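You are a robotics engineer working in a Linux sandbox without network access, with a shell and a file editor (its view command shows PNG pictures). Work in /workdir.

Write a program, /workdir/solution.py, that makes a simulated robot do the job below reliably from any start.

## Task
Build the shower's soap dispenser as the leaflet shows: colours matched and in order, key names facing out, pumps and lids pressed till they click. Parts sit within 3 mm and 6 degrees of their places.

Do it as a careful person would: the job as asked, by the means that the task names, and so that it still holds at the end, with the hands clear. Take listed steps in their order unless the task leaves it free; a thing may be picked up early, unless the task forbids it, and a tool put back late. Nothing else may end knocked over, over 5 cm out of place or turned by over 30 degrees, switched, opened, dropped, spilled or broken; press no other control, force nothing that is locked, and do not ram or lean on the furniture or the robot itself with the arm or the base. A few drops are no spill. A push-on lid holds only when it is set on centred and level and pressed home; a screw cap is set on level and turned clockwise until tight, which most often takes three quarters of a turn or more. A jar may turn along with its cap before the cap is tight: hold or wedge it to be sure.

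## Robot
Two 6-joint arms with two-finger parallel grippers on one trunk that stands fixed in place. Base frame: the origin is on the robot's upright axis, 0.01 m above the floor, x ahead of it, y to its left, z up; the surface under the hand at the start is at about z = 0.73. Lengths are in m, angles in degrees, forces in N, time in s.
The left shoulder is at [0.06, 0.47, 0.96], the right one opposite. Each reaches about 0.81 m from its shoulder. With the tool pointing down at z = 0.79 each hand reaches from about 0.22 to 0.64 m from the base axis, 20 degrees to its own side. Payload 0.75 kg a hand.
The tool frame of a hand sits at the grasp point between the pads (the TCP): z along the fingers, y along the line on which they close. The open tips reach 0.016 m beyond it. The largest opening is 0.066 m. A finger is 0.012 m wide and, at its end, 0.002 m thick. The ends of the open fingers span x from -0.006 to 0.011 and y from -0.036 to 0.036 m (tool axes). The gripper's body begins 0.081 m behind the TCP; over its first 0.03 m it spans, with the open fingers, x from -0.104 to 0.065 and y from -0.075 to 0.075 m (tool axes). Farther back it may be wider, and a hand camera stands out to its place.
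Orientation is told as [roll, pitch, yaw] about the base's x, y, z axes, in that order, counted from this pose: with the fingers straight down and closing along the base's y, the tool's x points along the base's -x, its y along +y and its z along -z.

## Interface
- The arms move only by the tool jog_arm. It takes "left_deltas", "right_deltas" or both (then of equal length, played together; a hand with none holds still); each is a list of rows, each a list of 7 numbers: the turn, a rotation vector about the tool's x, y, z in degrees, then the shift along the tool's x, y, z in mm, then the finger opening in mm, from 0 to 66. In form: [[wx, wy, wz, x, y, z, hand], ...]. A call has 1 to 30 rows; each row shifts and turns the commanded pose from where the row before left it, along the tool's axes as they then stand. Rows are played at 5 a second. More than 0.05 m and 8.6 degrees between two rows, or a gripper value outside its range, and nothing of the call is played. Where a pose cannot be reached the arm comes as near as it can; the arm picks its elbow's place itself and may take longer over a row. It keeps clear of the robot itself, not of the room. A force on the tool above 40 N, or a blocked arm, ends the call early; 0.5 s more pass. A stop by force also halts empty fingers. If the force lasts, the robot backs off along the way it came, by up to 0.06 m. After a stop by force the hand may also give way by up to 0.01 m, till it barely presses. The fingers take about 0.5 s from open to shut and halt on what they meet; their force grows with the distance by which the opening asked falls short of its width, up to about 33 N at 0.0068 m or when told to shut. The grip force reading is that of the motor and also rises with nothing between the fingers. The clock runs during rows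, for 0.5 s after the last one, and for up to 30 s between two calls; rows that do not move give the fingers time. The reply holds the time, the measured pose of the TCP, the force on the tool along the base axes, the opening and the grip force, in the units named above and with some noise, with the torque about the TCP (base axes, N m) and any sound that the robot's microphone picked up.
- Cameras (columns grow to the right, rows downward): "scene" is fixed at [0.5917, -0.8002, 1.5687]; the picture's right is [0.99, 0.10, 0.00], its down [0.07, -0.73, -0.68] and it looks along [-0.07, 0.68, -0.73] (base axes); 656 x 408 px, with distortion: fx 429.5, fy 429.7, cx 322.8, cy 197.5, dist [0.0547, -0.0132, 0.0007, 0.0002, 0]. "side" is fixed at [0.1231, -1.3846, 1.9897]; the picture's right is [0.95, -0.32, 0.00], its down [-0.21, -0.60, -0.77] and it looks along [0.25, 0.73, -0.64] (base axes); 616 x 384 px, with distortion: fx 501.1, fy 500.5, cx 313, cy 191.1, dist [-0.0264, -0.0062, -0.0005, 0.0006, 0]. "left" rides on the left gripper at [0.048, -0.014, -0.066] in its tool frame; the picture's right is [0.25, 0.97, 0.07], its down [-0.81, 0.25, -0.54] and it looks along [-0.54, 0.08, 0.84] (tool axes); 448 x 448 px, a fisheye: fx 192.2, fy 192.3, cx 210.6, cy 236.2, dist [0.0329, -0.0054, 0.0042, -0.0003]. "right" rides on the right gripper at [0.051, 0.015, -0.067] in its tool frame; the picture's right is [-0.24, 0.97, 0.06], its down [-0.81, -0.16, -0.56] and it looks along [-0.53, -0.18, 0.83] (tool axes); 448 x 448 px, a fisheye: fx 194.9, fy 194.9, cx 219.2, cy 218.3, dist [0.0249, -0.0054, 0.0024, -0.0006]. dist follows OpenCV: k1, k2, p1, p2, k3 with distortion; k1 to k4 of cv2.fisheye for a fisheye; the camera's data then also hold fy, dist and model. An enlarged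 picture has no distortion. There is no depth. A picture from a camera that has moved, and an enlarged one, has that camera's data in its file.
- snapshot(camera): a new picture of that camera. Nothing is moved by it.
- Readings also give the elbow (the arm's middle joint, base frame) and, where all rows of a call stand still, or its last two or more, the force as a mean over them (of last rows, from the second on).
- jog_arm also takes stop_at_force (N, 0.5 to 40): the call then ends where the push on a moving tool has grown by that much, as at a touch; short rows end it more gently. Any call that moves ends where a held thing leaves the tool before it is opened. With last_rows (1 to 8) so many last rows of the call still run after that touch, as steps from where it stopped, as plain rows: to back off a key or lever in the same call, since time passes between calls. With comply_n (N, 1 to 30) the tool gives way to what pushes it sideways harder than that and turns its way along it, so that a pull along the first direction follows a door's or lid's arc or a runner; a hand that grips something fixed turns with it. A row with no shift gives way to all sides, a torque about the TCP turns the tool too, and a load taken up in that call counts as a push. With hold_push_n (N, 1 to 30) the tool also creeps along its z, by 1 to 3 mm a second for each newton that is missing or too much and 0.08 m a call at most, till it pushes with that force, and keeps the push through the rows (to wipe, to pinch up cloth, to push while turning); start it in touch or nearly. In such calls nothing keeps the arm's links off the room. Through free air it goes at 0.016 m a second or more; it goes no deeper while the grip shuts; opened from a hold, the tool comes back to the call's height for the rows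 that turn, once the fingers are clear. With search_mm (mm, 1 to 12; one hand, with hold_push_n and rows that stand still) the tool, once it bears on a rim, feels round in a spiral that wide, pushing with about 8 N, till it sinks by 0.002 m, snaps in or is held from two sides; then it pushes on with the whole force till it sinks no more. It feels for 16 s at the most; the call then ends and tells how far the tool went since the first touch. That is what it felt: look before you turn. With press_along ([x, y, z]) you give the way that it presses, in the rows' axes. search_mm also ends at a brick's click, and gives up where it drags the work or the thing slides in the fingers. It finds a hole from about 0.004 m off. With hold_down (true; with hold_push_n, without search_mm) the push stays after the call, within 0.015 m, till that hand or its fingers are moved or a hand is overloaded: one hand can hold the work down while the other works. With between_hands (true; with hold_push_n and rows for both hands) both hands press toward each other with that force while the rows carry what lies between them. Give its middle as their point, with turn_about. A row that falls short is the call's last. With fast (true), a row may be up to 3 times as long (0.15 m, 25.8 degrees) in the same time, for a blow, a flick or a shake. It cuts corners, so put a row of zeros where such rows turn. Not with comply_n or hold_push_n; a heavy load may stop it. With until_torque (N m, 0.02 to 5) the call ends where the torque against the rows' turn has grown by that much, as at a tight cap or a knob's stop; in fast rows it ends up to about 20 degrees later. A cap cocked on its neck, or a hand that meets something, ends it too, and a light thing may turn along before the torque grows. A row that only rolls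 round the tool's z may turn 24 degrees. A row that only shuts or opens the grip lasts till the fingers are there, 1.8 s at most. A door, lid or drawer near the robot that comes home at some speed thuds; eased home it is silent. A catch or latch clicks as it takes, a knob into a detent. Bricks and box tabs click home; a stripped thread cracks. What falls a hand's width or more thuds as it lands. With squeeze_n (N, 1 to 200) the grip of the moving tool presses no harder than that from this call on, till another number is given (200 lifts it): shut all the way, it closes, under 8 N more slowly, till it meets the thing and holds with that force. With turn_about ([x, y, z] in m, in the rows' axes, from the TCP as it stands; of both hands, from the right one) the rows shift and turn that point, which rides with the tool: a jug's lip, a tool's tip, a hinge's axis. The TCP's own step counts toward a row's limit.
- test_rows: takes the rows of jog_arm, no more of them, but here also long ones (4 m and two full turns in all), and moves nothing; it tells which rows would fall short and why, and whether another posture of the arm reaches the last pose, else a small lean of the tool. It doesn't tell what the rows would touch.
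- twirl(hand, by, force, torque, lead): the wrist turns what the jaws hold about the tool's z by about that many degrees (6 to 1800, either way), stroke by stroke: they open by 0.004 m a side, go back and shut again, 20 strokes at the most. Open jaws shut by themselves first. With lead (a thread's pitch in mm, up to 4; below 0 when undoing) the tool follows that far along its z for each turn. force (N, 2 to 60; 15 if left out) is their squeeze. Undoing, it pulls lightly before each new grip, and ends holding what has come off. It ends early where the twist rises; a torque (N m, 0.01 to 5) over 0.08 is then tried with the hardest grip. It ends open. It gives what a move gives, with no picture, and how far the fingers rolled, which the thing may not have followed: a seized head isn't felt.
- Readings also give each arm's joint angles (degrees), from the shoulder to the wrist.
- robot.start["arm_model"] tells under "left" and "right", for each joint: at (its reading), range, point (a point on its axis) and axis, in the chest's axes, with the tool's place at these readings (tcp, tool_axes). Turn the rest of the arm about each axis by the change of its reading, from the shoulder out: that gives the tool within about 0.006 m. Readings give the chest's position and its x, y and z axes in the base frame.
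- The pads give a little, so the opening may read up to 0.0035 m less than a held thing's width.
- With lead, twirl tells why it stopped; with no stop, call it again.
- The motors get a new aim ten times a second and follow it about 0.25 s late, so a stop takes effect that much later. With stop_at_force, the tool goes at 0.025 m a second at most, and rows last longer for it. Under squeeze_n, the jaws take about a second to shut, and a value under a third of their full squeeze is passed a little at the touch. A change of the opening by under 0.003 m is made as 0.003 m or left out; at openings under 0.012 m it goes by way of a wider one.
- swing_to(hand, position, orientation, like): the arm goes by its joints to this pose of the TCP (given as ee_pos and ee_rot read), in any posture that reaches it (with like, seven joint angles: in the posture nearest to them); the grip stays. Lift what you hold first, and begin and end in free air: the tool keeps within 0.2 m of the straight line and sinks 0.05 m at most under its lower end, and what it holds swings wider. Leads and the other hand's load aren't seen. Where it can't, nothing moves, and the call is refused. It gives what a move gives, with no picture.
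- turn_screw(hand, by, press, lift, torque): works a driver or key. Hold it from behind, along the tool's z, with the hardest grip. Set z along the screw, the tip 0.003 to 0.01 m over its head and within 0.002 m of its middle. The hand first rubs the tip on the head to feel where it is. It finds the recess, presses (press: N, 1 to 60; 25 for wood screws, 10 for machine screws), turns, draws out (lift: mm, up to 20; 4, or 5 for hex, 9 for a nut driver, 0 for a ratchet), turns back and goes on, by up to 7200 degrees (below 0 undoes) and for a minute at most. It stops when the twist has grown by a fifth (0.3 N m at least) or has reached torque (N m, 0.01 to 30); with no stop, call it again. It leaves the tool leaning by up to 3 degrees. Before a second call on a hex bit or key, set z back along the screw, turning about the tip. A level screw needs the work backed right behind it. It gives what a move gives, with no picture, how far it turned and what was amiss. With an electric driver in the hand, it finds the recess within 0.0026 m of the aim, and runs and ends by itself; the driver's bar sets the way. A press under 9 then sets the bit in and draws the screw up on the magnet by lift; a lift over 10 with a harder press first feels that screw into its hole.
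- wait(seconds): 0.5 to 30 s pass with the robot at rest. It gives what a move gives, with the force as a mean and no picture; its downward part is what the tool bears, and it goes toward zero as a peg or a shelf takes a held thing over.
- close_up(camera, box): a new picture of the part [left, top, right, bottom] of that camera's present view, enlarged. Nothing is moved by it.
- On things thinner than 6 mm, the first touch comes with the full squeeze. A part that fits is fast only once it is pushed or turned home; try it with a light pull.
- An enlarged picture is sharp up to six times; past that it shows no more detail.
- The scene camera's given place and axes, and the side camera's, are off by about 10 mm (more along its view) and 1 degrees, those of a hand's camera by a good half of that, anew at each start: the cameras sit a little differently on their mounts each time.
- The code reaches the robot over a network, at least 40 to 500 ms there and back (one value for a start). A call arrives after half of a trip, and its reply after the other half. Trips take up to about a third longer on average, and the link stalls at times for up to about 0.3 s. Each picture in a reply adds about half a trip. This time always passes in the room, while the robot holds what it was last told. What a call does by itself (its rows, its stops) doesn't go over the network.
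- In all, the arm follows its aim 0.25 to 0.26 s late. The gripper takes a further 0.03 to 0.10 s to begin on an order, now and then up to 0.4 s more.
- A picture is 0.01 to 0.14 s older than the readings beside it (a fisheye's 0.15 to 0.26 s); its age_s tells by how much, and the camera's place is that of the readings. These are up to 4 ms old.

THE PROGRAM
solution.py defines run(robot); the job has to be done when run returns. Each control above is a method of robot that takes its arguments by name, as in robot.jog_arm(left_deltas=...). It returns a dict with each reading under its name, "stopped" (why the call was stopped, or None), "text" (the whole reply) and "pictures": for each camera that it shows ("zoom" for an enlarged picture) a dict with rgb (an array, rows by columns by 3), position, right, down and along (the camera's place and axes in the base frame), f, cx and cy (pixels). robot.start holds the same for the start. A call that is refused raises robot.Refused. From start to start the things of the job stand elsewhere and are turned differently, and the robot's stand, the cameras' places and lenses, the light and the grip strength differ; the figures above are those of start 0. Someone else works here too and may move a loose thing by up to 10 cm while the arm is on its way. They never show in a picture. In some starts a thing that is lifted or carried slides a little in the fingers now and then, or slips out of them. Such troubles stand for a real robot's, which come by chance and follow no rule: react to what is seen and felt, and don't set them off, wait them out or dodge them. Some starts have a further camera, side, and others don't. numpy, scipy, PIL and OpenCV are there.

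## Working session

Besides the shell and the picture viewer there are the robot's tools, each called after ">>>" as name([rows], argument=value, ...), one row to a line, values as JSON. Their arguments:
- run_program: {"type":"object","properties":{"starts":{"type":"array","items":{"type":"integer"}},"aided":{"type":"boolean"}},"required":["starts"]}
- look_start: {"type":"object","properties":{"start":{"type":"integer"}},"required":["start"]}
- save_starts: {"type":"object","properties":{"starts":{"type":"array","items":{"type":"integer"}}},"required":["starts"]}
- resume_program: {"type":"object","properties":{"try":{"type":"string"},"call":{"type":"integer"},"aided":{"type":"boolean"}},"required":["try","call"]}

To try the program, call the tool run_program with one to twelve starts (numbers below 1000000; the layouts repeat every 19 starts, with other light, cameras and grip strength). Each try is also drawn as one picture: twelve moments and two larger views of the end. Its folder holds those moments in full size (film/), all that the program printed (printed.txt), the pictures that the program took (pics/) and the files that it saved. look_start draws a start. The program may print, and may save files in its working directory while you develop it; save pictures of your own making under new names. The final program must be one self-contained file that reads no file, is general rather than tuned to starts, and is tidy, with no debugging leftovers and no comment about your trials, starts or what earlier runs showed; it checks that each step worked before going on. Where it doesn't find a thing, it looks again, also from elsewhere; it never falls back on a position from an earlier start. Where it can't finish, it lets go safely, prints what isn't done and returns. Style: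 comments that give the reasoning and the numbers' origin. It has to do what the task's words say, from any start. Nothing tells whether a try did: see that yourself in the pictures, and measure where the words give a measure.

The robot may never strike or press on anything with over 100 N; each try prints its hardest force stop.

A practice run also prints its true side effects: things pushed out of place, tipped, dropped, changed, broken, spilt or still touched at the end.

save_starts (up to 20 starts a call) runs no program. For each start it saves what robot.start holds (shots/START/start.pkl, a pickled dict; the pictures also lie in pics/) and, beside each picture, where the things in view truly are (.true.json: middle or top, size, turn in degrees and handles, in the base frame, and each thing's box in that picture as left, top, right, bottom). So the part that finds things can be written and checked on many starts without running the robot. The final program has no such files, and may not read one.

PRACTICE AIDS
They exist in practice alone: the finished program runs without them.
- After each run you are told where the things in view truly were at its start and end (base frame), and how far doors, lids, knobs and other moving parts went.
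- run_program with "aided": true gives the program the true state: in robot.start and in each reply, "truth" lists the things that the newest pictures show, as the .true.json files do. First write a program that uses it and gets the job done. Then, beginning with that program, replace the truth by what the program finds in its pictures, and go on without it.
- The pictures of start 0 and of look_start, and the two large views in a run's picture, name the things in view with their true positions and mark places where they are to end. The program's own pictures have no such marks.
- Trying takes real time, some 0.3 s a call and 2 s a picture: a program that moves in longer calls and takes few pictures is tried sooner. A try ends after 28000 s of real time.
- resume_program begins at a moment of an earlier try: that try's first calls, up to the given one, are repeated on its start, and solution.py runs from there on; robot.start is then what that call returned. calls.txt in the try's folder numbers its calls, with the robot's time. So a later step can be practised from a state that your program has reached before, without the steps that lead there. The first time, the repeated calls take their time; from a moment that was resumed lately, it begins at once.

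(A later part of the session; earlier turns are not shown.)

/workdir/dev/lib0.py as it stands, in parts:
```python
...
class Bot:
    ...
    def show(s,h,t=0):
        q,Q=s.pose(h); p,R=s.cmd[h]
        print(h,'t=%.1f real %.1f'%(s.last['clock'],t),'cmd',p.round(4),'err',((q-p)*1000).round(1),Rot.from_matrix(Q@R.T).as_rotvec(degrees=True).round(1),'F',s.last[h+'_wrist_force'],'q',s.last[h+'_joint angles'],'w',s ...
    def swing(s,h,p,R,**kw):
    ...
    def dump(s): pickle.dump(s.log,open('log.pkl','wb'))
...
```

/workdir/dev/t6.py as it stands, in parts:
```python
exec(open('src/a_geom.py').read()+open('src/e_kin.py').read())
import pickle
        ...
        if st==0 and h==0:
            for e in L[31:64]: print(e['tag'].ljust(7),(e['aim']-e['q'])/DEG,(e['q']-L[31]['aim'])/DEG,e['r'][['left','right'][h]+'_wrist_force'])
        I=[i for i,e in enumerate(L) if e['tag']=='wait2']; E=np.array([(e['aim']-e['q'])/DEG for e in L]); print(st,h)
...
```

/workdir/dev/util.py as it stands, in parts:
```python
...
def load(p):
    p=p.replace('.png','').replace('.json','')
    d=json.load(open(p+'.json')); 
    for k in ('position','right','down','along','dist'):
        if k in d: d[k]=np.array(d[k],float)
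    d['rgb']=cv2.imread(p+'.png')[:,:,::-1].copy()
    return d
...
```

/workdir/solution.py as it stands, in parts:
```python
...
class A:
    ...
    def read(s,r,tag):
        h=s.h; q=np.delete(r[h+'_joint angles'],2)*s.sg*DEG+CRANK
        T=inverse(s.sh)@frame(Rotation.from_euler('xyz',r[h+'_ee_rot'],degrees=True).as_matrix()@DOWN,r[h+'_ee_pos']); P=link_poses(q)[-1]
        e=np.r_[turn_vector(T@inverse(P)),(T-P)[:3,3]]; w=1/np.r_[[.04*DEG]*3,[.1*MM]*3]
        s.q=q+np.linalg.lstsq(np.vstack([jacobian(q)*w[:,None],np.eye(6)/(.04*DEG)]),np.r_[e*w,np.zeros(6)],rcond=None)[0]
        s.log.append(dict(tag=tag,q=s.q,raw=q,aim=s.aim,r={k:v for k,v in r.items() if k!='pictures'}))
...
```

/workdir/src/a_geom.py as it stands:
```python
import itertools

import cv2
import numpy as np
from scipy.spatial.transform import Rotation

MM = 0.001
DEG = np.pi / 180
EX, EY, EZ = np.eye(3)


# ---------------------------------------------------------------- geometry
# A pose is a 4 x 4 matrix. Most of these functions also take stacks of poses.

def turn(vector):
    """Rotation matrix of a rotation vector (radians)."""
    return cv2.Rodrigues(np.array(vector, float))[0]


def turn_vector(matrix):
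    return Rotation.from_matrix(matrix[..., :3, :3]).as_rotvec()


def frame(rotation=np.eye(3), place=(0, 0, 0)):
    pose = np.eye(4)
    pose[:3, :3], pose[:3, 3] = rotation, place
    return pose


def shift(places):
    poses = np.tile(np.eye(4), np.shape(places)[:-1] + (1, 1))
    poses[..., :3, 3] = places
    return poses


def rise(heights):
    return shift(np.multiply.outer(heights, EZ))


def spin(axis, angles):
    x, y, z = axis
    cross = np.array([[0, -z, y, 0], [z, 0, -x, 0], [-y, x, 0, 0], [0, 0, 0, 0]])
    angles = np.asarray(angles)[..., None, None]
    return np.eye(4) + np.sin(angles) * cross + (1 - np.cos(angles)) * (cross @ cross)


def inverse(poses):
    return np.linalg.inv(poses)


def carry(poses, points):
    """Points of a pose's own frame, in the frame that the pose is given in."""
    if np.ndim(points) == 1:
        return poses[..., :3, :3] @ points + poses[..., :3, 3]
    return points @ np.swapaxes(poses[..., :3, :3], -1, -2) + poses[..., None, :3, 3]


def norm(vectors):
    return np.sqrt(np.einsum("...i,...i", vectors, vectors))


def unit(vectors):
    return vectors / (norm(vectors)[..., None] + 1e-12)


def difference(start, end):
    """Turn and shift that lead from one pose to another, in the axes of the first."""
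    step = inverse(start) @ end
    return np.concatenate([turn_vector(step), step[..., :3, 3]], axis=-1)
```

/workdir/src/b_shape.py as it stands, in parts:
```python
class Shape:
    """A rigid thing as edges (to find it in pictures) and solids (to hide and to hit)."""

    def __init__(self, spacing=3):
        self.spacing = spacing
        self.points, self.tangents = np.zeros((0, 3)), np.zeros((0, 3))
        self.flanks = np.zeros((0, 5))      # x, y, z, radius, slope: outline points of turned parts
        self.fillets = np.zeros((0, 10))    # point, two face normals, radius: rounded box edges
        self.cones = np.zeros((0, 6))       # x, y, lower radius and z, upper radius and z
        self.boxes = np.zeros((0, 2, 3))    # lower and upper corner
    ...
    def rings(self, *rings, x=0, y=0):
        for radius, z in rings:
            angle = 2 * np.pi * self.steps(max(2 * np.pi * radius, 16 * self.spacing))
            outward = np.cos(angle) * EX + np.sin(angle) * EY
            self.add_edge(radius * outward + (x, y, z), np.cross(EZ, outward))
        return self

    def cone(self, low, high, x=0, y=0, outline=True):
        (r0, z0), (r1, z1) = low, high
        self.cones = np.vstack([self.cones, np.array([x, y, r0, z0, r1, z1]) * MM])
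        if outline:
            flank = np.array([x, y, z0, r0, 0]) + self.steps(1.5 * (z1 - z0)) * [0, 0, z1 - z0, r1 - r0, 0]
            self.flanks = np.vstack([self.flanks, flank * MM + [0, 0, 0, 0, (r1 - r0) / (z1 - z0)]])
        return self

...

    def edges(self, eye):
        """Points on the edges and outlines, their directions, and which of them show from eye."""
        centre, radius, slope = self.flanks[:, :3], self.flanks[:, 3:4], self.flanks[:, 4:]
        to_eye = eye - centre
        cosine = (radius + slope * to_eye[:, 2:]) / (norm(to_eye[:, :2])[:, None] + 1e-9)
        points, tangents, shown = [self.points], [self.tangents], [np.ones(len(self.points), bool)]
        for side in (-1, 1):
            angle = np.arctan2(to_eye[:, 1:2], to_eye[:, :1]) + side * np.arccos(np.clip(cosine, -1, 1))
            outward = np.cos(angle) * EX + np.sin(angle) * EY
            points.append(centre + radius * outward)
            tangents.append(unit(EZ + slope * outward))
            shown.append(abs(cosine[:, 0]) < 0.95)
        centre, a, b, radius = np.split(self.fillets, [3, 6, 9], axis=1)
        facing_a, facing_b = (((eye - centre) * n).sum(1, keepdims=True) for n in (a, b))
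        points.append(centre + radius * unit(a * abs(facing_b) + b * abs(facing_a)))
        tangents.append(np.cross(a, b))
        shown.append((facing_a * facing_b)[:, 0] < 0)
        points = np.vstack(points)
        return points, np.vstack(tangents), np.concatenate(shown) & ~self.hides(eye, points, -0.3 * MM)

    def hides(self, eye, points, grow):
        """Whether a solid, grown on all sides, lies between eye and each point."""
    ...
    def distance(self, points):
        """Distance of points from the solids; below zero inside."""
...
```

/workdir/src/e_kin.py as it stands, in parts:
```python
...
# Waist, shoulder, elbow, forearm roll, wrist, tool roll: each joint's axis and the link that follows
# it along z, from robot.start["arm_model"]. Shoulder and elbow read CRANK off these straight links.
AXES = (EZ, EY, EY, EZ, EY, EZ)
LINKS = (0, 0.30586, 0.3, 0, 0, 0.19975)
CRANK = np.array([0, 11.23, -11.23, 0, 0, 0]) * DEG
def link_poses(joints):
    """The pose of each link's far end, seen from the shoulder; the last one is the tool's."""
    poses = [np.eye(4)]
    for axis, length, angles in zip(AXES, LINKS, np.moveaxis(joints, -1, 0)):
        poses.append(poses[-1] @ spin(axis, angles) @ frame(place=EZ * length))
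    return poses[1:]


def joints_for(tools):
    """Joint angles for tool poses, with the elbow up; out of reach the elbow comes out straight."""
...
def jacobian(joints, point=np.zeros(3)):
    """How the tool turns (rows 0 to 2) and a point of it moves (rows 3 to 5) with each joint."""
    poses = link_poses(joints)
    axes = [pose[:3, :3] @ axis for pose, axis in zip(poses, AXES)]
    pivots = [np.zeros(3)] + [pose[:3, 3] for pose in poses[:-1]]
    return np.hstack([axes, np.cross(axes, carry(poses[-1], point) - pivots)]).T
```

View /workdir/pics/a.png

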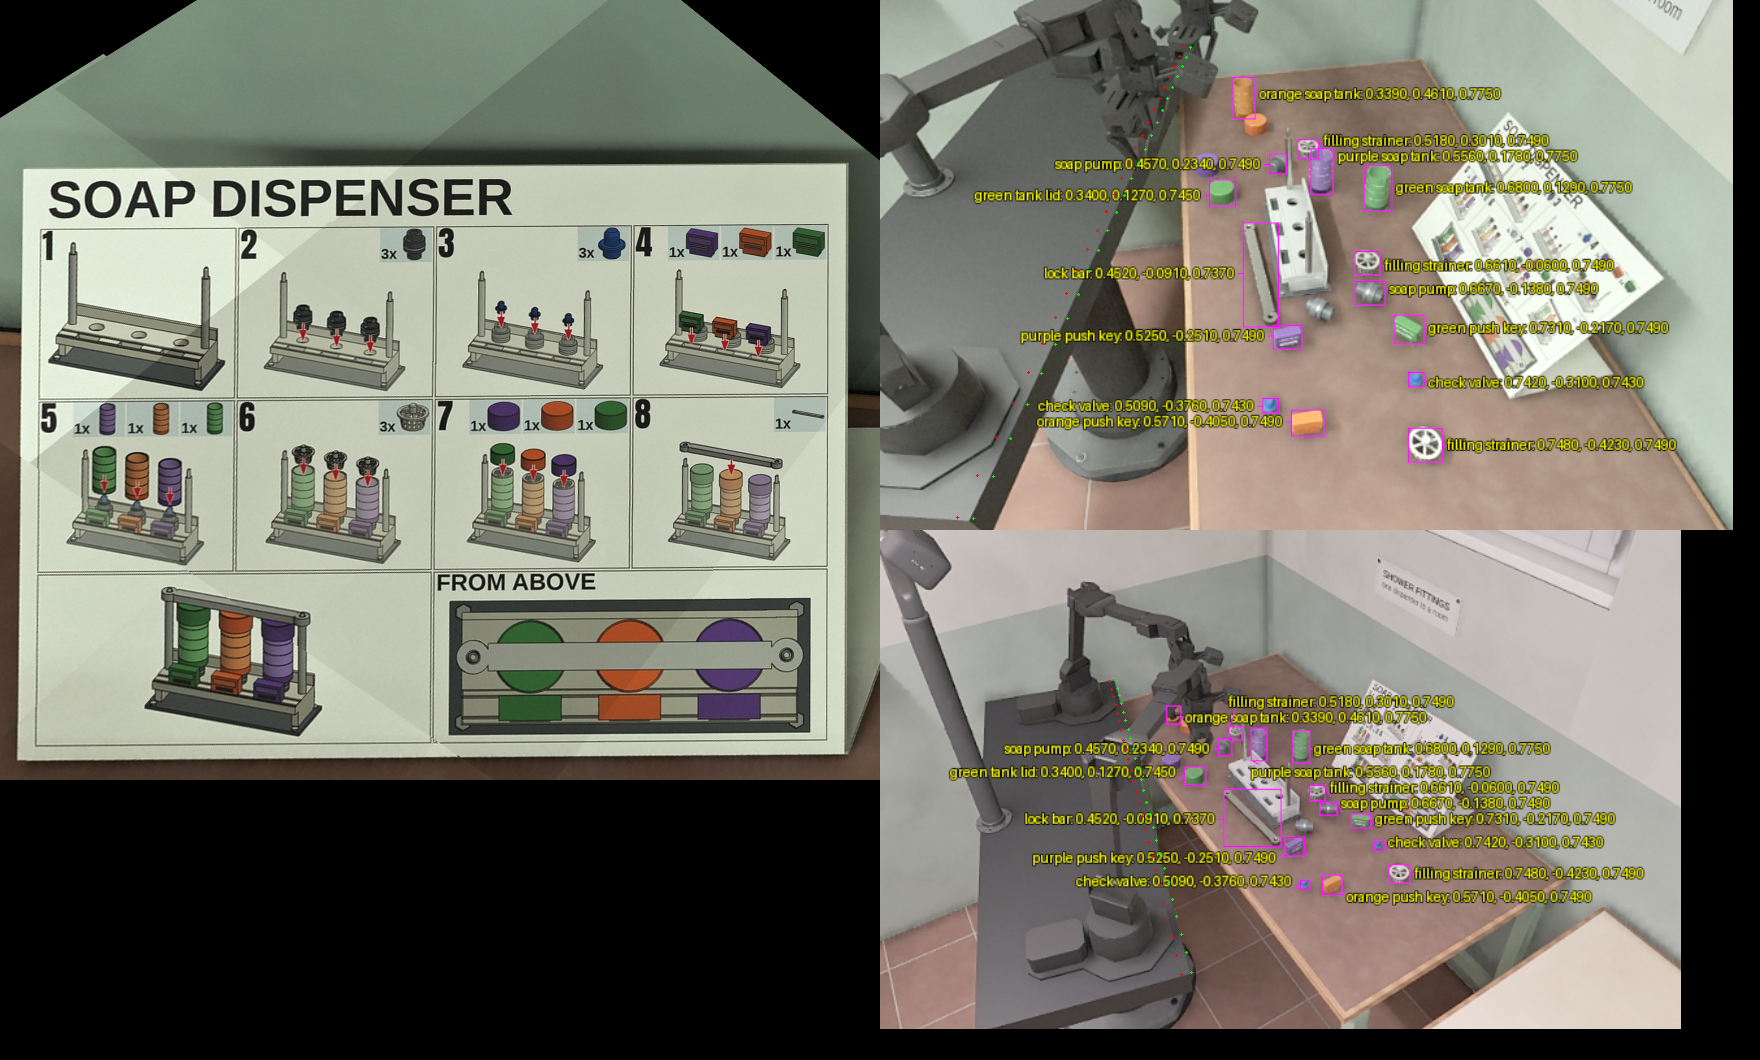

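```bash
cd /workdir && python3 - <<'E'
s=open('src/b_shape.py').read()
s=s.replace('''    def edges(self, eye):''','''    def scaled(self, factor):
        shape = Shape()
        shape.points, shape.cones, shape.boxes = self.points * factor, self.cones * factor, self.boxes * factor
        shape.tangents, shape.flanks = self.tangents, self.flanks * ([factor] * 4 + [1])
        shape.fillets = self.fillets * ([factor] * 3 + [1] * 6 + [factor])
        return shape

    @functools.cached_property
    def bounds(self):
        """Lower and upper corner of the box round all solids."""
        x, y, r0, z0, r1, z1 = self.cones.T
        r = np.maximum(r0, r1)
        corners = np.vstack([self.boxes.reshape(-1, 3), np.c_[x - r, y - r, z0], np.c_[x + r, y + r, z1]])
        return np.array([corners.min(0), corners.max(0)])

    def edges(self, eye):''')
s=s.replace('''"""A rigid thing as edges (to find it in pictures) and solids (to hide and to hit)."""''','''"""A rigid thing as edges (to find it in pictures) and solids (to hide and to hit); built in mm."""''')
s+='''

def fill(low, high, radius=np.inf):
    """Balls (x, y, z, radius) that fill a box; a quarter too large, so that they reach into its corners."""
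    low, high = np.array([low, high], float)
    radius = min(radius, *(high - low) / 2)
    rows = [np.linspace(a + radius, b - radius, int(np.ceil((b - a - 2.1 * radius) / (1.6 * radius))) + 1)
            for a, b in zip(low, high)]
    return np.array(list(itertools.product(*rows, [1.25 * radius])))


def carry_balls(poses, balls):
    centres = carry(poses, balls[:, :3])
    return np.concatenate([centres, np.broadcast_to(balls[:, 3:], centres.shape[:-1] + (1,))], axis=-1)


def behind_balls(eye, points, balls):
    """For each point and ball: whether the ball lies between eye and the point."""
    centres = balls[:, :3] - eye
    along = unit(points - eye) @ centres.T
    return (norm(centres) ** 2 - along ** 2 < balls[:, 3] ** 2) & (along > 0) & (along < norm(points - eye)[:, None])
'''
open('src/b_shape.py','w').write(s)
s=open('src/a_geom.py').read().replace('import itertools\n','import functools\nimport itertools\n').replace('from scipy.spatial.t','from scipy.sparse.csgraph import dijkstra\nfrom scipy.spatial.distance import cdist\nfrom scipy.spatial.t')
s=s.replace('''EX, EY, EZ = np.eye(3)
''','''EX, EY, EZ = np.eye(3)


class Trouble(Exception):
    """A step did not work; the text tells what was seen or felt."""
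''')
s+='''

def lattice(reach, step, first=EX, second=EY):
    """Offsets on a square grid in a plane, up to reach from its middle."""
    steps = np.arange(-int(reach / step), int(reach / step) + 1) * step
    offsets = (steps[:, None, None] * first + steps[:, None] * second).reshape(-1, 3)
    return offsets[norm(offsets) <= reach]
'''
open('src/a_geom.py','w').write(s)
E
cat > src/c_view.py <<'E'


class Unknown:
    """A pose that is to be found: what was believed beforehand, how far off that may be, and its best value."""

    def __init__(self, pose, degrees, millimetres, size=0):
        self.prior, self.pose, self.offset = pose, pose, np.zeros(7)
        self.allow(degrees, millimetres, size)

    def allow(self, degrees, millimetres, size=0):
        self.spread = np.r_[np.ones(3) * degrees * DEG, np.ones(3) * millimetres * MM, size]

    def move(self, step):
        self.offset = self.offset + step
        self.pose = self.prior @ frame(turn(self.offset[:3]) * (1 + self.offset[6]), self.offset[3:6])


def product(chain):
    """The pose at the end of a chain of poses and Unknowns."""
    return functools.reduce(np.matmul, [getattr(link, "pose", link) for link in chain], np.eye(4))


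class Thing:
    """A shape at a place: in the room, or in the tool frame of the arm that holds it."""

    def __init__(self, shape, pose, degrees=0, millimetres=0):
        self.shape, self.holder = shape, None
        self.believe(pose, degrees, millimetres)

    def believe(self, pose, degrees, millimetres, size=0, about=None):
        """Take this as its pose; the spreads hold in the frame `about`, by default upright at its middle."""
        about = shift(carry(pose, self.shape.bounds.mean(0))) if about is None else about
        self.place, self.rest = Unknown(about, degrees, millimetres, size), inverse(about) @ pose

    @property
    def chain(self):
        return (self.holder.chain if self.holder else []) + [self.place, self.rest]

    @property
    def pose(self):
        return product(self.chain)

    @property
    def middle(self):
        return carry(self.pose, self.shape.bounds.mean(0))

    @property
    def radius(self):
        return norm(np.ptp(self.shape.bounds, axis=0)) / 2

    def corners(self, margin=0.0):
        return carry(self.pose, np.array(list(itertools.product(*(self.shape.bounds + [[-margin], [margin]]).T))))


# ---------------------------------------------------------------- pictures

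class View:
    """One picture with its lens; chain leads from the room to the camera, and balls stand for the robot."""

    def __init__(self, picture, chain=None, balls=np.zeros((0, 4))):
        self.rgb = np.ascontiguousarray(picture["rgb"])
        self.size = np.array(self.rgb.shape[1::-1])
        self.focal = np.array([picture["f"], picture.get("fy", picture["f"])], float)
        self.centre = np.array([picture["cx"], picture["cy"]], float)
        self.fisheye = picture.get("model") == "fisheye"
        self.dist = np.r_[picture.get("dist", []), np.zeros(5)][:5]
        axes = np.column_stack([picture[name] for name in ("right", "down", "along")])
        self.chain = chain or [frame(turn(turn_vector(axes)), picture["position"])]
        self.balls = balls

    @property
    def pose(self):
        return product(self.chain)

    @property
    def eye(self):
        return self.pose[:3, 3]

    def project(self, points):
        """Pixels of points that are given in the camera's frame."""
        xy, z = points[..., :2], points[..., 2:]
        if self.fisheye:
            radius = norm(xy)[..., None] + 1e-12
            angle = np.arctan2(radius, z)
            xy = xy / radius * angle * np.polyval(np.r_[self.dist[3::-1], 1], angle.clip(0, 1.5) ** 2)
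        else:
            k1, k2, p1, p2, k3 = self.dist
            xy = xy / z.clip(1e-6)
            r2 = (xy ** 2).sum(-1, keepdims=True).clip(0, 2)
            xy = xy * (np.polyval([k3, k2, k1, 1], r2) + 2 * xy.clip(-2, 2) @ [[p2], [p1]]) + r2 * [p2, p1]
        return xy * self.focal + self.centre

    def pixels(self, points):
        return self.project(carry(inverse(self.pose), points))

    def inside(self, pixels, border=2):
        inside = ((pixels >= border) & (pixels <= self.size - 1 - border)).all(-1)
        # A fisheye's image circle ends 1.14 focal lengths from its centre.
        return inside & (norm((pixels - self.centre) / self.focal) < 1.1) if self.fisheye else inside

    def shows(self, points, things=()):
        """Which points are in the picture and hidden neither by the robot nor by one of the things."""
        eye, shown = self.eye, self.inside(self.pixels(points))
        shown[shown] = ~behind_balls(eye, points[shown], self.balls).any(1)
        for thing in things:
            near = shown & behind_balls(eye, 2 * points - eye, np.r_[thing.middle, thing.radius][None])[:, 0]
            if near.any():
                local = inverse(thing.pose)
                shown[near] = ~thing.shape.hides(carry(local, eye), carry(local, points[near]), 0.7 * MM)
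        return shown

    @functools.lru_cache(maxsize=60)
    def gradient(self, level):
        """Colour gradients along columns and rows, of the picture halved `level` times."""
        image = self.rgb.astype(np.float32)
        for _ in range(level):
            image = cv2.pyrDown(image)
        image = cv2.GaussianBlur(image, (0, 0), 0.7)
        return [cv2.Scharr(image, -1, *axis) / 32 for axis in ((1, 0), (0, 1))]

    @functools.lru_cache(maxsize=16)
    def edge_maps(self, level):
        """How clearly an edge runs at each pixel, for eight directions of its normal."""
        maps = np.dstack([edge_score(*self.gradient(level), float(np.cos(angle)), float(np.sin(angle)))[0]
                          for angle in np.arange(8) * np.pi / 8])
        return np.pad(cv2.GaussianBlur(maps, (0, 0), 0.6)[1:-1, 1:-1], ((1, 1), (1, 1), (0, 0)))


def edge_score(gx, gy, nx, ny):
    """0..1 for an edge across the normal (half at 4 grey levels a pixel, above the grain), and its steepness."""
    across, along = norm(gx * nx + gy * ny) ** 2 / 3, norm(gx * ny - gy * nx) ** 2 / 3
    strength = np.sqrt(np.maximum(across - 4 * along - 1, 0))
    return strength / (strength + 4), np.sqrt(across)


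class Sighting:
    """A thing in a view: ties the poses in both chains to the edges that the picture shows."""

    def __init__(self, view, thing, others=()):
        self.view, self.shape, self.chain = view, thing.shape, thing.chain
        self.others = [other for other in others if other is not thing]
        self.outline()

    def in_camera(self):
        return inverse(self.view.pose) @ product(self.chain)

    def outline(self):
        """Choose the model's edge points that should show, with their pixels and normals."""
        pose = self.in_camera()
        eye = inverse(pose)[:3, 3]
        points, tangents, facing = self.shape.edges(eye)
        points, tangents = points[facing], tangents[facing]
        pixels = self.view.project(carry(pose, points))
        step = self.view.project(carry(pose, points + tangents * MM)) - pixels
        per_mm = self.view.focal[0] * MM / norm(points - eye)
        shown = (norm(step) > 0.25 * per_mm) & self.view.shows(carry(product(self.chain), points), self.others)
        self.points, self.pixels, self.share = points[shown], pixels[shown], shown.sum() / max(len(shown), 1)
        self.normals = unit(step[shown]) @ [[0, 1], [-1, 0]]
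        # An edge is found to 0.4 pixels, and the models are true to 0.2 mm.
        self.noise = np.hypot(0.4, 0.2 * per_mm[shown])

    def flow(self):
        """How each point's pixel moves with the room's x, y and z."""
        points = carry(product(self.chain), self.points)[:, None] + 1e-5 * np.eye(4, 3)
        pixels = self.view.pixels(points.reshape(-1, 3)).reshape(-1, 4, 2)
        return (pixels[:, :3] - pixels[:, 3:]) / 1e-5

    def sweep(self, offsets, step):
        """How many of the points would lie on an edge, with the thing shifted by each offset (step apart)."""
        if not len(self.points):
            return np.zeros(len(offsets))
        flow = self.flow()
        level = int(np.clip(np.log2(norm(flow).max(1).mean() * step) + 0.3, 0, 4))
        maps = self.view.edge_maps(level)
        pixels = np.round((self.pixels[:, None] + offsets @ flow) / 2 ** level).astype(int)
        directions = np.round(np.arctan2(*self.normals.T[::-1]) * 8 / np.pi).astype(int) % 8
        return maps[pixels[..., 1].clip(0, maps.shape[0] - 1), pixels[..., 0].clip(0, maps.shape[1] - 1),
                    directions[:, None]].sum(0)

    def search(self, reach):
        """Collect the picture's edges along each point's normal."""
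        self.outline()
        self.offsets, self.scores = np.zeros((2, len(self.points), 1))
        if len(self.points):
            steps = np.arange(-int(reach) - 1, int(reach) + 2)
            track = (self.pixels[:, None] + steps[:, None] * self.normals[:, None]).astype(np.float32)
            gx, gy = (cv2.remap(g, track, None, cv2.INTER_CUBIC) for g in self.view.gradient(0))
            score, height = edge_score(gx, gy, *self.normals.T[:, :, None, None])
            before, peak, after = height[:, :-2], height[:, 1:-1], height[:, 2:]
            self.scores = score[:, 1:-1] * (peak > before) * (peak >= after)
            self.offsets = steps[1:-1] + ((after - before) / (2 * (2 * peak - before - after).clip(1e-6))).clip(-1, 1)

    def misfit(self, slack):
        """Each point's distance in pixels from its likeliest edge, and that match's weight."""
        moved = self.view.project(carry(self.in_camera(), self.points)) - self.pixels
        errors = (moved * self.normals).sum(1)[:, None] - self.offsets
        weights = self.scores * np.exp(-0.5 * (errors / np.maximum(slack, 2 * self.noise)[:, None]) ** 2)
        best = np.arange(len(errors)), weights.argmax(1)
        return errors[best], weights[best]

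    def slopes(self, free):
        """How each point's error changes with each free pose: with its turn, shift and size, per spread."""
        points, pull = carry(product(self.chain), self.points), (self.flow() * self.normals[:, None]).sum(2)
        slopes = {}
        for sign, chain in ((1, self.chain), (-1, self.view.chain)):
            for i, link in enumerate(chain):
                if isinstance(link, Unknown) and link in free:
                    pose = product(chain[:i]) @ link.prior @ shift(link.offset[3:6])
                    lever, local = carry(inverse(pose), points), sign * pull @ pose[:3, :3]
                    slope = np.c_[np.cross(lever, local), local, (lever * local).sum(1)] * link.spread
                    slopes[link] = slopes.get(link, 0) + slope
        return slopes


def fit(sightings, free, slacks=(5, 2.5, 0)):
    """Move the free poses till the models' edges lie on the pictures'; slacks are the pixels of play in each round."""
    slots = {unknown: np.arange(7 * i, 7 * i + 7) for i, unknown in enumerate(dict.fromkeys(free))}
    for slack in slacks:
        for sighting in sightings:
            sighting.search(2.5 * slack + 4)
        for _ in range(4):
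            matrix = np.eye(7 * len(slots))
            vector = np.concatenate([unknown.offset / (unknown.spread + 1e-12) for unknown in slots])
            for sighting in sightings:
                slopes = len(sighting.points) and sighting.slopes(slots)
                if slopes:
                    errors, weights = sighting.misfit(slack)
                    # Neighbouring points err alike, so six of them count as one.
                    weights = weights / sighting.noise ** 2 / 6
                    slot, slope = np.concatenate([slots[u] for u in slopes]), np.hstack(list(slopes.values()))
                    matrix[np.ix_(slot, slot)] += slope.T * weights @ slope
                    vector[slot] += slope.T @ (weights * errors)
            step = -np.linalg.solve(matrix, vector)
            for unknown, slot in slots.items():
                unknown.move(step[slot] * unknown.spread)


def quality(sightings):
    """Share of the expected edge points that lie on an edge; few points prove little, so ten are added."""
    return sum((s.misfit(0)[1] > 0.2).sum() for s in sightings) / (sum(len(s.points) for s in sightings) + 10)


def sweep(views, shape, poses, offsets, step, others=()):
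    """For each of the poses, its best shifted copy with a score; the best first."""
    found = []
    for pose in poses:
        sightings = [Sighting(view, Thing(shape, pose), others) for view in views]
        scores = sum(s.sweep(offsets, step) for s in sightings) / (sum(len(s.points) for s in sightings) + 20)
        found.append((scores.max(), shift(offsets[scores.argmax()]) @ pose))
    return sorted(found, key=lambda entry: -entry[0])
E
cat > src/d_parts.py <<'E'


# ---------------------------------------------------------------- the dispenser's parts
# Sizes in mm, measured in enlarged pictures. All parts share one scale, which is found at the start.
# Each part's frame is under its middle as it sits in the dispenser: x to the right, y to the back, z up.
DECK, PITCH = 48.5, 76


def base_shape():
    shape = Shape(5).box((-137, -59.5, 0), (137, 42, 6), 1).box((-130, 28, 6), (130, 33, 70), 1)
    shape.box((-130, -52, 36), (130, 28, DECK)).box((-130, -40, 6), (130, 28, 38))
    shape.line((-130, 28, DECK), (-130, -52, DECK), (130, -52, DECK), (130, 28, DECK))
    shape.line((-130, -52, 36), (130, -52, 36))
    for x in (-PITCH, 0, PITCH):
        slot = [(x - 19.7, -46.3, DECK), (x + 19.7, -46.3, DECK), (x + 19.7, -31.4, DECK), (x - 19.7, -31.4, DECK)]
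        shape.rings((12.8, DECK), x=x).line(*slot, slot[0])
    for x in (-120, 120):
        shape.cone((7, DECK), (7, 180), x=x).cone((4, 180), (4, 197), x=x).cone((4, 197), (2, 201), x=x)
        shape.rings((7, 180), (2, 201), x=x)
    return shape


def leaflet_shape():
    """The card with its grid of panels, standing upright and facing -y."""
    shape = Shape(12).box((-207, 0.5, 0), (207, 4, 296))
    shape.line((-207, 0, 0), (207, 0, 0), (207, 0, 296), (-207, 0, 296), (-207, 0, 0))
    for z in (7.5, 93, 179, 265):
        shape.line((-198, 0, z), (198, 0, z))
    for x, low in ((-198, 7.5), (-99, 93), (0, 7.5), (99, 93), (198, 7.5)):
        shape.line((x, 0, low), (x, 0, 265))
    return shape


def turned(spacing, *sections):
    """A turned part from its sections, each a run of (radius, z) corners."""
    shape = Shape(spacing)
    for section in sections:
        for low, high in zip(section, section[1:]):
            shape.cone(low, high)
    return shape


def part_shapes():
    pump = turned(2.5, [(10.5, 0), (12, 1.5), (12, 16)], [(19, 16), (19, 37)], [(13, 37), (13, 49.5)])
    pump.rings((10.5, 0), (19, 16), (19, 21), (19, 25), (19, 37), (13, 49.5), (8, 49.5))
    valve = turned(2, [(7.3, 0), (7.3, 9)], [(11.7, 9), (11.7, 11.5)], [(6.5, 11.5), (6.5, 22), (4.5, 25.2)])
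    valve.rings((7.3, 0), (11.7, 9), (11.7, 11.5), (4.5, 25.2))
    key = Shape(2.5).box((-23.7, -8.7, 10), (23.7, 8.7, 38), 2.5).box((-19, -6.7, 0), (19, 6.7, 11), 0)
    tank = turned(4, [(24.8, 0), (24.8, 90.5)]).rings((24.8, 0), (24.8, 90.5), (22, 90.5))
    strainer = turned(3, [(17, 0), (19.5, 22)], [(24.3, 22), (24.3, 24.5)], [(5.5, 24.5), (5.5, 35), (4.5, 36.5)])
    strainer.rings((17, 0), (24.3, 22), (24.3, 24.5), (20, 24.5), (4.5, 36.5))
    lid = turned(3, [(27.7, 0), (27.7, 27.8), (26.5, 29)]).rings((27.7, 0), (27.3, 28.6))
    bar = Shape(5).box((-108, -9.5, 0), (108, 9.5, 13), 0.7)
    for x in (-120, 120):
        bar.cone((13, 0), (13, 13), x=x).rings((13, 0), (13, 13), (5, 13), x=x)
    return dict(pump=pump, valve=valve, key=key, tank=tank, strainer=strainer, lid=lid, bar=bar)
E
cat >> src/e_kin.py <<'E'


def joint_margin(joints):
    """Degrees left to the joints' ends, where a straight elbow or wrist (they steer badly) counts as an end."""
    low, high = np.array([[-110, -60, 20, -170, 12, -170], [110, 78, 150, 170, 121, 170]])
    return np.minimum(joints / DEG - low, high - joints / DEG).min(-1)


def finger_balls():
    """A finger: a triangle that tapers to its tip; y counts from the gripping face (mm, from outlines)."""
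    stations = np.array([(-81, -20, 20, 8, 28), (-50, -25, 26, 8, 27), (-20, -16, 18, 4, 19), (0, -9, 13, 0, 9),
                         (16, -3, 8, 0, 3)])
    balls = []
    for z in (-72, -58, -45, -32, -21, -12, -5, 1, 6, 9.5, 12.5, 14.5):
        left, right, inner, outer = (np.interp(z, stations[:, 0], column) for column in stations.T[1:])
        half = (outer - inner) / 2
        balls.append(fill((left, inner, z - half), (right, outer, z + half)))
    return np.vstack(balls) * MM


FINGER = finger_balls()
# Rail, motor, the block on top of the hand with its bracket, and the wrist, in the tool frame (mm).
HAND = np.vstack([fill((-40, -76, -108), (33, 76, -80)), fill((-40, -26, -150), (28, 26, -104)),
                  fill((-114, -23, -139), (-64, 23, -94), 14), fill((-70, -16, -137), (-36, 16, -108)),
                  fill((-28, -28, -228), (28, 28, -135))]) * MM
LIMB = fill((-32, -32, -330), (32, 32, 0)) * MM
PAD_X = 2.5 * MM        # the fingertips' middle lies this far along the tool's x
WIDEST = 66 * MM
E
cat > src/f_arm.py <<'E'


# ---------------------------------------------------------------- moving an arm

FINGERS_DOWN = np.diag([-1.0, 1, -1])
STIFFNESS = np.array([43, 265, 227, 78, 37, 10.4])      # N m per radian that a joint is held off its aim


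def play(joints):
    """How far each joint's aim lies from the joint against sag, and how much farther against friction.

    Both were measured by moving the joints to and fro; they grow with the weight (N m) that they bear.
    """
    elbow = 3.75 * np.sin(joints[1] + joints[2])
    shoulder = elbow + 5.9 * np.sin(joints[1])
    sag = np.array([0, -0.2 - 0.145 * shoulder, -0.2 * elbow, 0, 0.13, 0])
    friction = np.array([0.22, 0.25 + 0.07 * shoulder, 0.5, 0.17, 0.16, 0.2])
    return sag * DEG, friction * DEG


class Arm:
    """One arm with its camera. Joints and poses are the true ones: the readings with their errors taken out."""

    def __init__(self, robot, side):
        self.robot, self.side = robot, side
        self.mirror = np.array([-1, 1, 1, -1, 1, -1] if side == "left" else [1] * 6)
        self.shoulder = shift(np.add(robot.start["arm_model"][side]["point"][1], robot.start["chest position"]).round(3))
        self.read(robot.start)
        # The readings' errors stay the same through a start: the arm's stand, the joints' zeros and the
        # camera's mount. What these leave unexplained at one place is the drift.
        self.stand = Unknown(self.shoulder, 1, 4)
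        self.zeros = [Unknown(np.eye(4), axis * 3, 0) for axis in AXES]
        told = inverse(self.shoulder @ link_poses(self.reading)[-1]) @ View(robot.start["pictures"][side]).pose
        self.mount = Unknown(told, 0.5, 4)
        self.forget_drift()
        self.aim, self.aim_known = self.reading, False      # the joints that were last commanded
        self.leaning = np.zeros(6)                          # the way that each joint last moved
        self.trim = np.zeros(6)                             # what play() was last seen to miss
        self.opening, self.held = WIDEST, None

    def forget_drift(self):
        self.drift = Unknown(np.eye(4), 0.15, 0.7)

    def read(self, reply):
        """Take in a reply. Joints read to 0.1 degrees only, so the finer tool position refines them."""
        def value(name):
            return np.array(reply[f"{self.side}_{name}"], float)
        joints = np.delete(value("joint angles"), 2) * self.mirror * DEG + CRANK
        tool = self.shoulder @ link_poses(joints)[-1]
        axes = Rotation.from_euler("xyz", value("ee_rot") * DEG).as_matrix() @ FINGERS_DOWN
        error = np.r_[turn_vector(axes @ tool[:3, :3].T), value("ee_pos") - tool[:3, 3], np.zeros(6)]
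        noise = np.array([0.04 * DEG] * 3 + [0.1 * MM] * 3 + [0.04 * DEG] * 6)
        slopes = np.vstack([jacobian(joints), np.eye(6)])
        self.reading = joints + np.linalg.lstsq(slopes / noise[:, None], error / noise, rcond=None)[0]
        self.width, self.force, self.text = float(value("grip_width")), value("wrist_force"), reply["text"]

    @property
    def offsets(self):
        return np.array([zero.offset[:3] @ axis for zero, axis in zip(self.zeros, AXES)])

    @property
    def joints(self):
        return self.reading + self.offsets

    @property
    def chain(self):
        links = zip(map(spin, AXES, self.reading), self.zeros, rise(LINKS))
        return [self.stand, *itertools.chain(*links), self.drift]

    @property
    def tool(self):
        return self.tool_at(self.joints)

    def tool_at(self, joints):
        return self.stand.pose @ link_poses(joints)[-1] @ self.drift.pose

    def solve(self, tools):
        return joints_for(inverse(self.stand.pose) @ tools @ inverse(self.drift.pose))

    def balls(self, joints, opening, load=None, camera=True):
        """The arm as balls in the room; load is a shape with its pose in the tool frame."""
        finger = FINGER + [0, opening / 2, 0, 0]
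        hand = [finger, finger * [1, -1, 1, 1], HAND]
        if camera:      # a 16 mm cube behind the lens, on a stalk from the rail
            body = np.r_[carry(self.mount.pose, -9 * MM * EZ), 16 * MM]
            hand.append(np.linspace(body, [30 * MM, body[1], -90 * MM, 10 * MM], 3))
        if load:
            hand.append(carry_balls(load[1], fill(*load[0].bounds)))
        poses = self.stand.pose @ link_poses(joints)
        parts = zip(poses[[5, 2, 1]], (np.vstack(hand), LIMB, LIMB))
        return np.concatenate([carry_balls(pose, balls) for pose, balls in parts], axis=-2)

    @property
    def load(self):
        return self.held and (self.held.shape, product(self.held.chain[-2:]))

    def command(self, aims, **options):
        """Play one row for each of these aims."""
        poses = link_poses(np.array([self.aim, *aims]))[-1]
        steps = difference(poses[:-1], poses[1:]) / np.repeat([DEG, MM], 3)
        rows = np.c_[steps, np.full(len(steps), self.opening / MM)].round(4).tolist()
        for first in range(0, len(rows), 30):
            reply = self.robot.jog_arm(**{f"{self.side}_deltas": rows[first:first + 30]}, **options)
            self.read(reply)
            self.aim = aims[:first + 30][-1]
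            if reply["stopped"]:
                self.aim, self.aim_known = self.reading + play(self.reading)[0], False
                raise Trouble(f"the {self.side} arm was stopped: {reply['stopped']}")

    def fix_aim(self):
        """Rows count from the commanded pose, which no reading tells; a swing on the spot sets it."""
        aim = self.reading + play(self.reading)[0]
        tool = self.shoulder @ link_poses(aim)[-1]
        angles = Rotation.from_matrix(tool[:3, :3] @ FINGERS_DOWN).as_euler("xyz") / DEG
        like = np.insert((aim - CRANK) * self.mirror / DEG, 2, 0)
        self.read(self.robot.swing_to(hand=self.side, position=tool[:3, 3].tolist(), orientation=angles.tolist(),
                                      like=like.tolist()))
        self.aim, self.aim_known, self.leaning, self.trim = aim, True, np.zeros(6), np.zeros(6)

    def aim_for(self, joints):
        sag, friction = play(joints)
        return joints - self.offsets + sag + self.leaning * friction + self.trim

    def follow(self, path, free=True):
        """Move through these joints, a row each, with each joint led by its friction.

        In free air, what the arm then misses its goal by is made up for in the next move.
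        """
        aims, last = [], self.joints
        for joints in path:
            moving = abs(joints - last) > 0.02 * DEG
            self.leaning = np.where(moving, np.sign(joints - last), self.leaning)
            if not aims:
                aims.append(self.aim_for(last))
            aims.append(self.aim_for(joints))
            last = np.where(moving, joints, last)
        self.command(aims + aims[-1:])      # the still row lets the fisheye's late picture catch up
        if free:
            self.trim = (self.trim + path[-1] - self.joints).clip(-DEG, DEG)

    def line(self, tool, step=8 * MM, free=True):
        """Move the tool straight to a pose nearby, by step a row."""
        start = self.tool
        way = difference(start, tool)
        count = int(max(norm(way[3:]) / step, norm(way[:3]) / (3 * DEG))) + 1
        shares = np.arange(1, count + 1) / count
        path = self.solve(np.array([start @ frame(turn(way[:3] * share), way[3:] * share) for share in shares]))
        if joint_margin(path).min() < -5 or abs(np.diff([self.joints, *path], axis=0)).max() > 20 * DEG:
            raise Trouble(f"the {self.side} arm cannot go straight on from here")
        self.follow(path, free)

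    def settle(self, tool, within, point=np.zeros(3), tries=5):
        """Correct until a point of the tool is where this pose puts it.

        The robot follows a commanded turn only to about 0.3 degrees, so that much of it is left alone.
        """
        for _ in range(tries):
            now = self.tool
            miss, twist = carry(tool, point) - carry(now, point), turn_vector(tool @ inverse(now))
            if norm(miss) < within and norm(twist) < 0.8 * DEG:
                return True
            twist *= max(0.0, 1 - 0.3 * DEG / (norm(twist) + 1e-9))
            self.follow([self.solve(frame(turn(twist), carry(tool, point)) @ shift(-carry(now, point)) @ now)])
        return False

    def grip(self, opening, **options):
        self.opening = float(np.clip(opening, 0, WIDEST))
        self.command([self.aim] * 2, **options)
E
cat > src/g_room.py <<'E'


# ---------------------------------------------------------------- what is where

class Room:
    """The robot's knowledge of its surroundings, with the means to look at them and to move among them."""

    def __init__(self, robot):
        self.robot, self.random = robot, np.random.default_rng(0)
        self.arms = {side: Arm(robot, side) for side in ("left", "right")}
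        self.fixed = {name: Unknown(View(picture).pose, 1, 12)
                      for name, picture in robot.start["pictures"].items() if name not in self.arms}
        self.base, self.leaflet, self.parts = None, None, []
        self.table = 0.74
        self.platform = Thing(Shape().box((-300, -650, 790), (185, 650, 836)), np.eye(4))
        # Till the table is surveyed, the arms keep above the dispenser's posts and short of the leaflet.
        self.fences = [Thing(Shape().box((200, -900, 700), (900, 900, 960)).box((740, -900, 700), (900, 900, 1050)),
                             np.eye(4))]

    @property
    def things(self):
        return [thing for thing in (self.base, self.leaflet, self.platform, *self.parts) if thing]

    def other(self, arm):
        return next(other for other in self.arms.values() if other is not arm)

    # -------- looking

    def lens(self, camera, picture=None):
        """The camera's view as it stands now; without a new picture it only serves to tell what would show."""
        balls = np.vstack([arm.balls(arm.joints, arm.width, camera=side != camera) for side, arm in self.arms.items()])
        if camera in self.arms:
            chain = self.arms[camera].chain + [self.arms[camera].mount]
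        else:
            chain = [self.fixed[camera], Unknown(np.eye(4), 0.03, 0.1)]
        return View(picture or self.robot.start["pictures"][camera], chain, balls + [0, 0, 0, 1.5 * MM])

    def take(self, camera, points=None):
        """A new picture, enlarged round the points if there are any."""
        lens = self.lens(camera)
        pixels = np.zeros((0, 2)) if points is None else lens.pixels(points)
        if not lens.inside(pixels).any():
            return self.lens(camera, self.robot.snapshot(camera=camera)["pictures"][camera])
        low, high = pixels.min(0).clip(0), pixels.max(0).clip(None, lens.size)
        half = lens.size / 2 * np.clip(((high - low) / lens.size).max(), 1 / 7, 1)    # sharp up to six times
        middle = ((low + high) / 2).clip(half, lens.size - half)
        box = np.r_[middle - half, middle + half].round().astype(int).tolist()
        return self.lens(camera, self.robot.close_up(camera=camera, box=box)["pictures"]["zoom"])

    def sightings(self, views, things):
        sightings = [Sighting(view, thing, self.things) for view in views for thing in things]
        return [sighting for sighting in sightings if len(sighting.points) > 5]

    # -------- moving

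    def clearance(self, balls, ignore=(), most=0.04):
        """The gap between each set of balls and the table or the nearest thing, up to `most`."""
        centres, radii = balls[..., :3].reshape(-1, 3), balls[..., 3].ravel()
        gaps = np.minimum(centres[:, 2] - self.table - radii, most)
        for thing in self.things + self.fences:
            if not thing.holder and thing not in ignore:
                corners = thing.corners(most)
                near = np.flatnonzero(centres[:, 2] - radii < corners[:, 2].max())
                for axis in (1, 0):
                    outside = abs(centres[near, axis] - corners[:, axis].mean()) - np.ptp(corners[:, axis]) / 2
                    near = near[outside < radii[near]]
                distances = thing.shape.distance(carry(inverse(thing.pose), centres[near]))
                gaps[near] = np.minimum(gaps[near], distances - radii[near])
        return gaps.reshape(balls.shape[:-1]).min(-1, initial=most)

    def gaps(self, arm, joints):
        """The clearance of an arm as it is now, with what it holds, in each of these postures."""
        balls = arm.balls(joints, max(arm.width, arm.opening), arm.load)
        other = self.other(arm)
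        mine, theirs = balls[:, ::3], other.balls(other.joints, WIDEST)[::3]
        apart = cdist(mine[..., :3].reshape(-1, 3), theirs[:, :3]).reshape(len(joints), -1).min(1)
        return np.minimum(self.clearance(balls), apart - 0.1)

    def leg(self, arm, start, end, needed):
        """Rows from one posture straight to another, shorter where the room is tight; None if it is blocked."""
        sweeps = norm(np.diff(arm.balls(np.linspace(start, end, 5), arm.width, arm.load)[..., :3], axis=0))
        length = sweeps.max(1).sum()
        for spacing in (40 * MM, 8 * MM):
            postures = np.linspace(start, end, int(length / spacing) + 3)
            gaps = self.gaps(arm, postures)
            if (gaps < needed(postures)).any():
                return None
        # The joints lag unequally, which bends the way by up to half a row's length.
        change = abs(end - start)
        rows = np.maximum(length / gaps.clip(6 * MM, 35 * MM), change.sum() / (7 * DEG)) / (len(postures) - 1)
        rows = np.r_[0, np.cumsum(np.maximum(rows[1:], rows[:-1]))]
        shares = np.interp(np.linspace(0, rows[-1], int(rows[-1]) + 2)[1:], rows, np.linspace(0, 1, len(rows)))
        return start + shares[:, None] * (end - start)

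    def route(self, arm, goal, room):
        """Rows to a posture that keep `room` from all things, but for the way out of and into tight ends."""
        ends = np.array([arm.joints, goal])
        end_gaps, end_places = self.gaps(arm, ends), arm.tool_at(ends)[:, :3, 3]

        def needed(postures):
            away = cdist(arm.tool_at(postures)[:, :3, 3], end_places)
            return np.minimum(room, (end_gaps - 1.5 * MM + away * room / 0.15).min(1))

        # Stopovers: postures between the ends, drawn up and back and jumbled, and straight above the ends.
        between = ends[0] + self.random.uniform(-0.3, 1.3, (160, 1)).clip(0, 1) * (ends[1] - ends[0])
        jumble = self.random.normal([0, -22, 5, 0, 0, 0], [12, 15, 20, 20, 20, 20], (160, 6)) * DEG
        above = arm.solve(rise([[0.02], [0.04], [0.08], [0.12], [0.18]]) @ arm.tool_at(ends)).reshape(-1, 6)
        stops = np.vstack([above, between + jumble * self.random.uniform(0.1, 1.5, (160, 1))])
        stops = np.vstack([ends, stops[(joint_margin(stops) > 0) & (self.gaps(arm, stops) > needed(stops))]])
        levers = stops * [0.5, 0.5, 0.4, 0.15, 0.2, 0.1]       # about how far each joint swings the hand
        lengths, legs = cdist(levers, levers) + 0.02, {}
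        while len(legs) < 400:
            before = dijkstra(lengths, indices=1, return_predecessors=True)[1]
            if before[0] < 0:
                break
            here, rows = 0, []
            while here != 1:
                pair = here, before[here]
                if pair not in legs:
                    legs[pair] = self.leg(arm, *stops[list(pair)], needed)
                if legs[pair] is None:
                    lengths[pair] = lengths[pair[::-1]] = np.inf
                    break
                here = pair[1]
                rows.extend(legs[pair])
            else:
                return rows
        return None

    def travel(self, arm, goal):
        """Go round all known things to a posture."""
        if not arm.aim_known:
            arm.fix_aim()
        for room in (25 * MM, 15 * MM, 8 * MM):
            rows = self.route(arm, goal, room)
            if rows:
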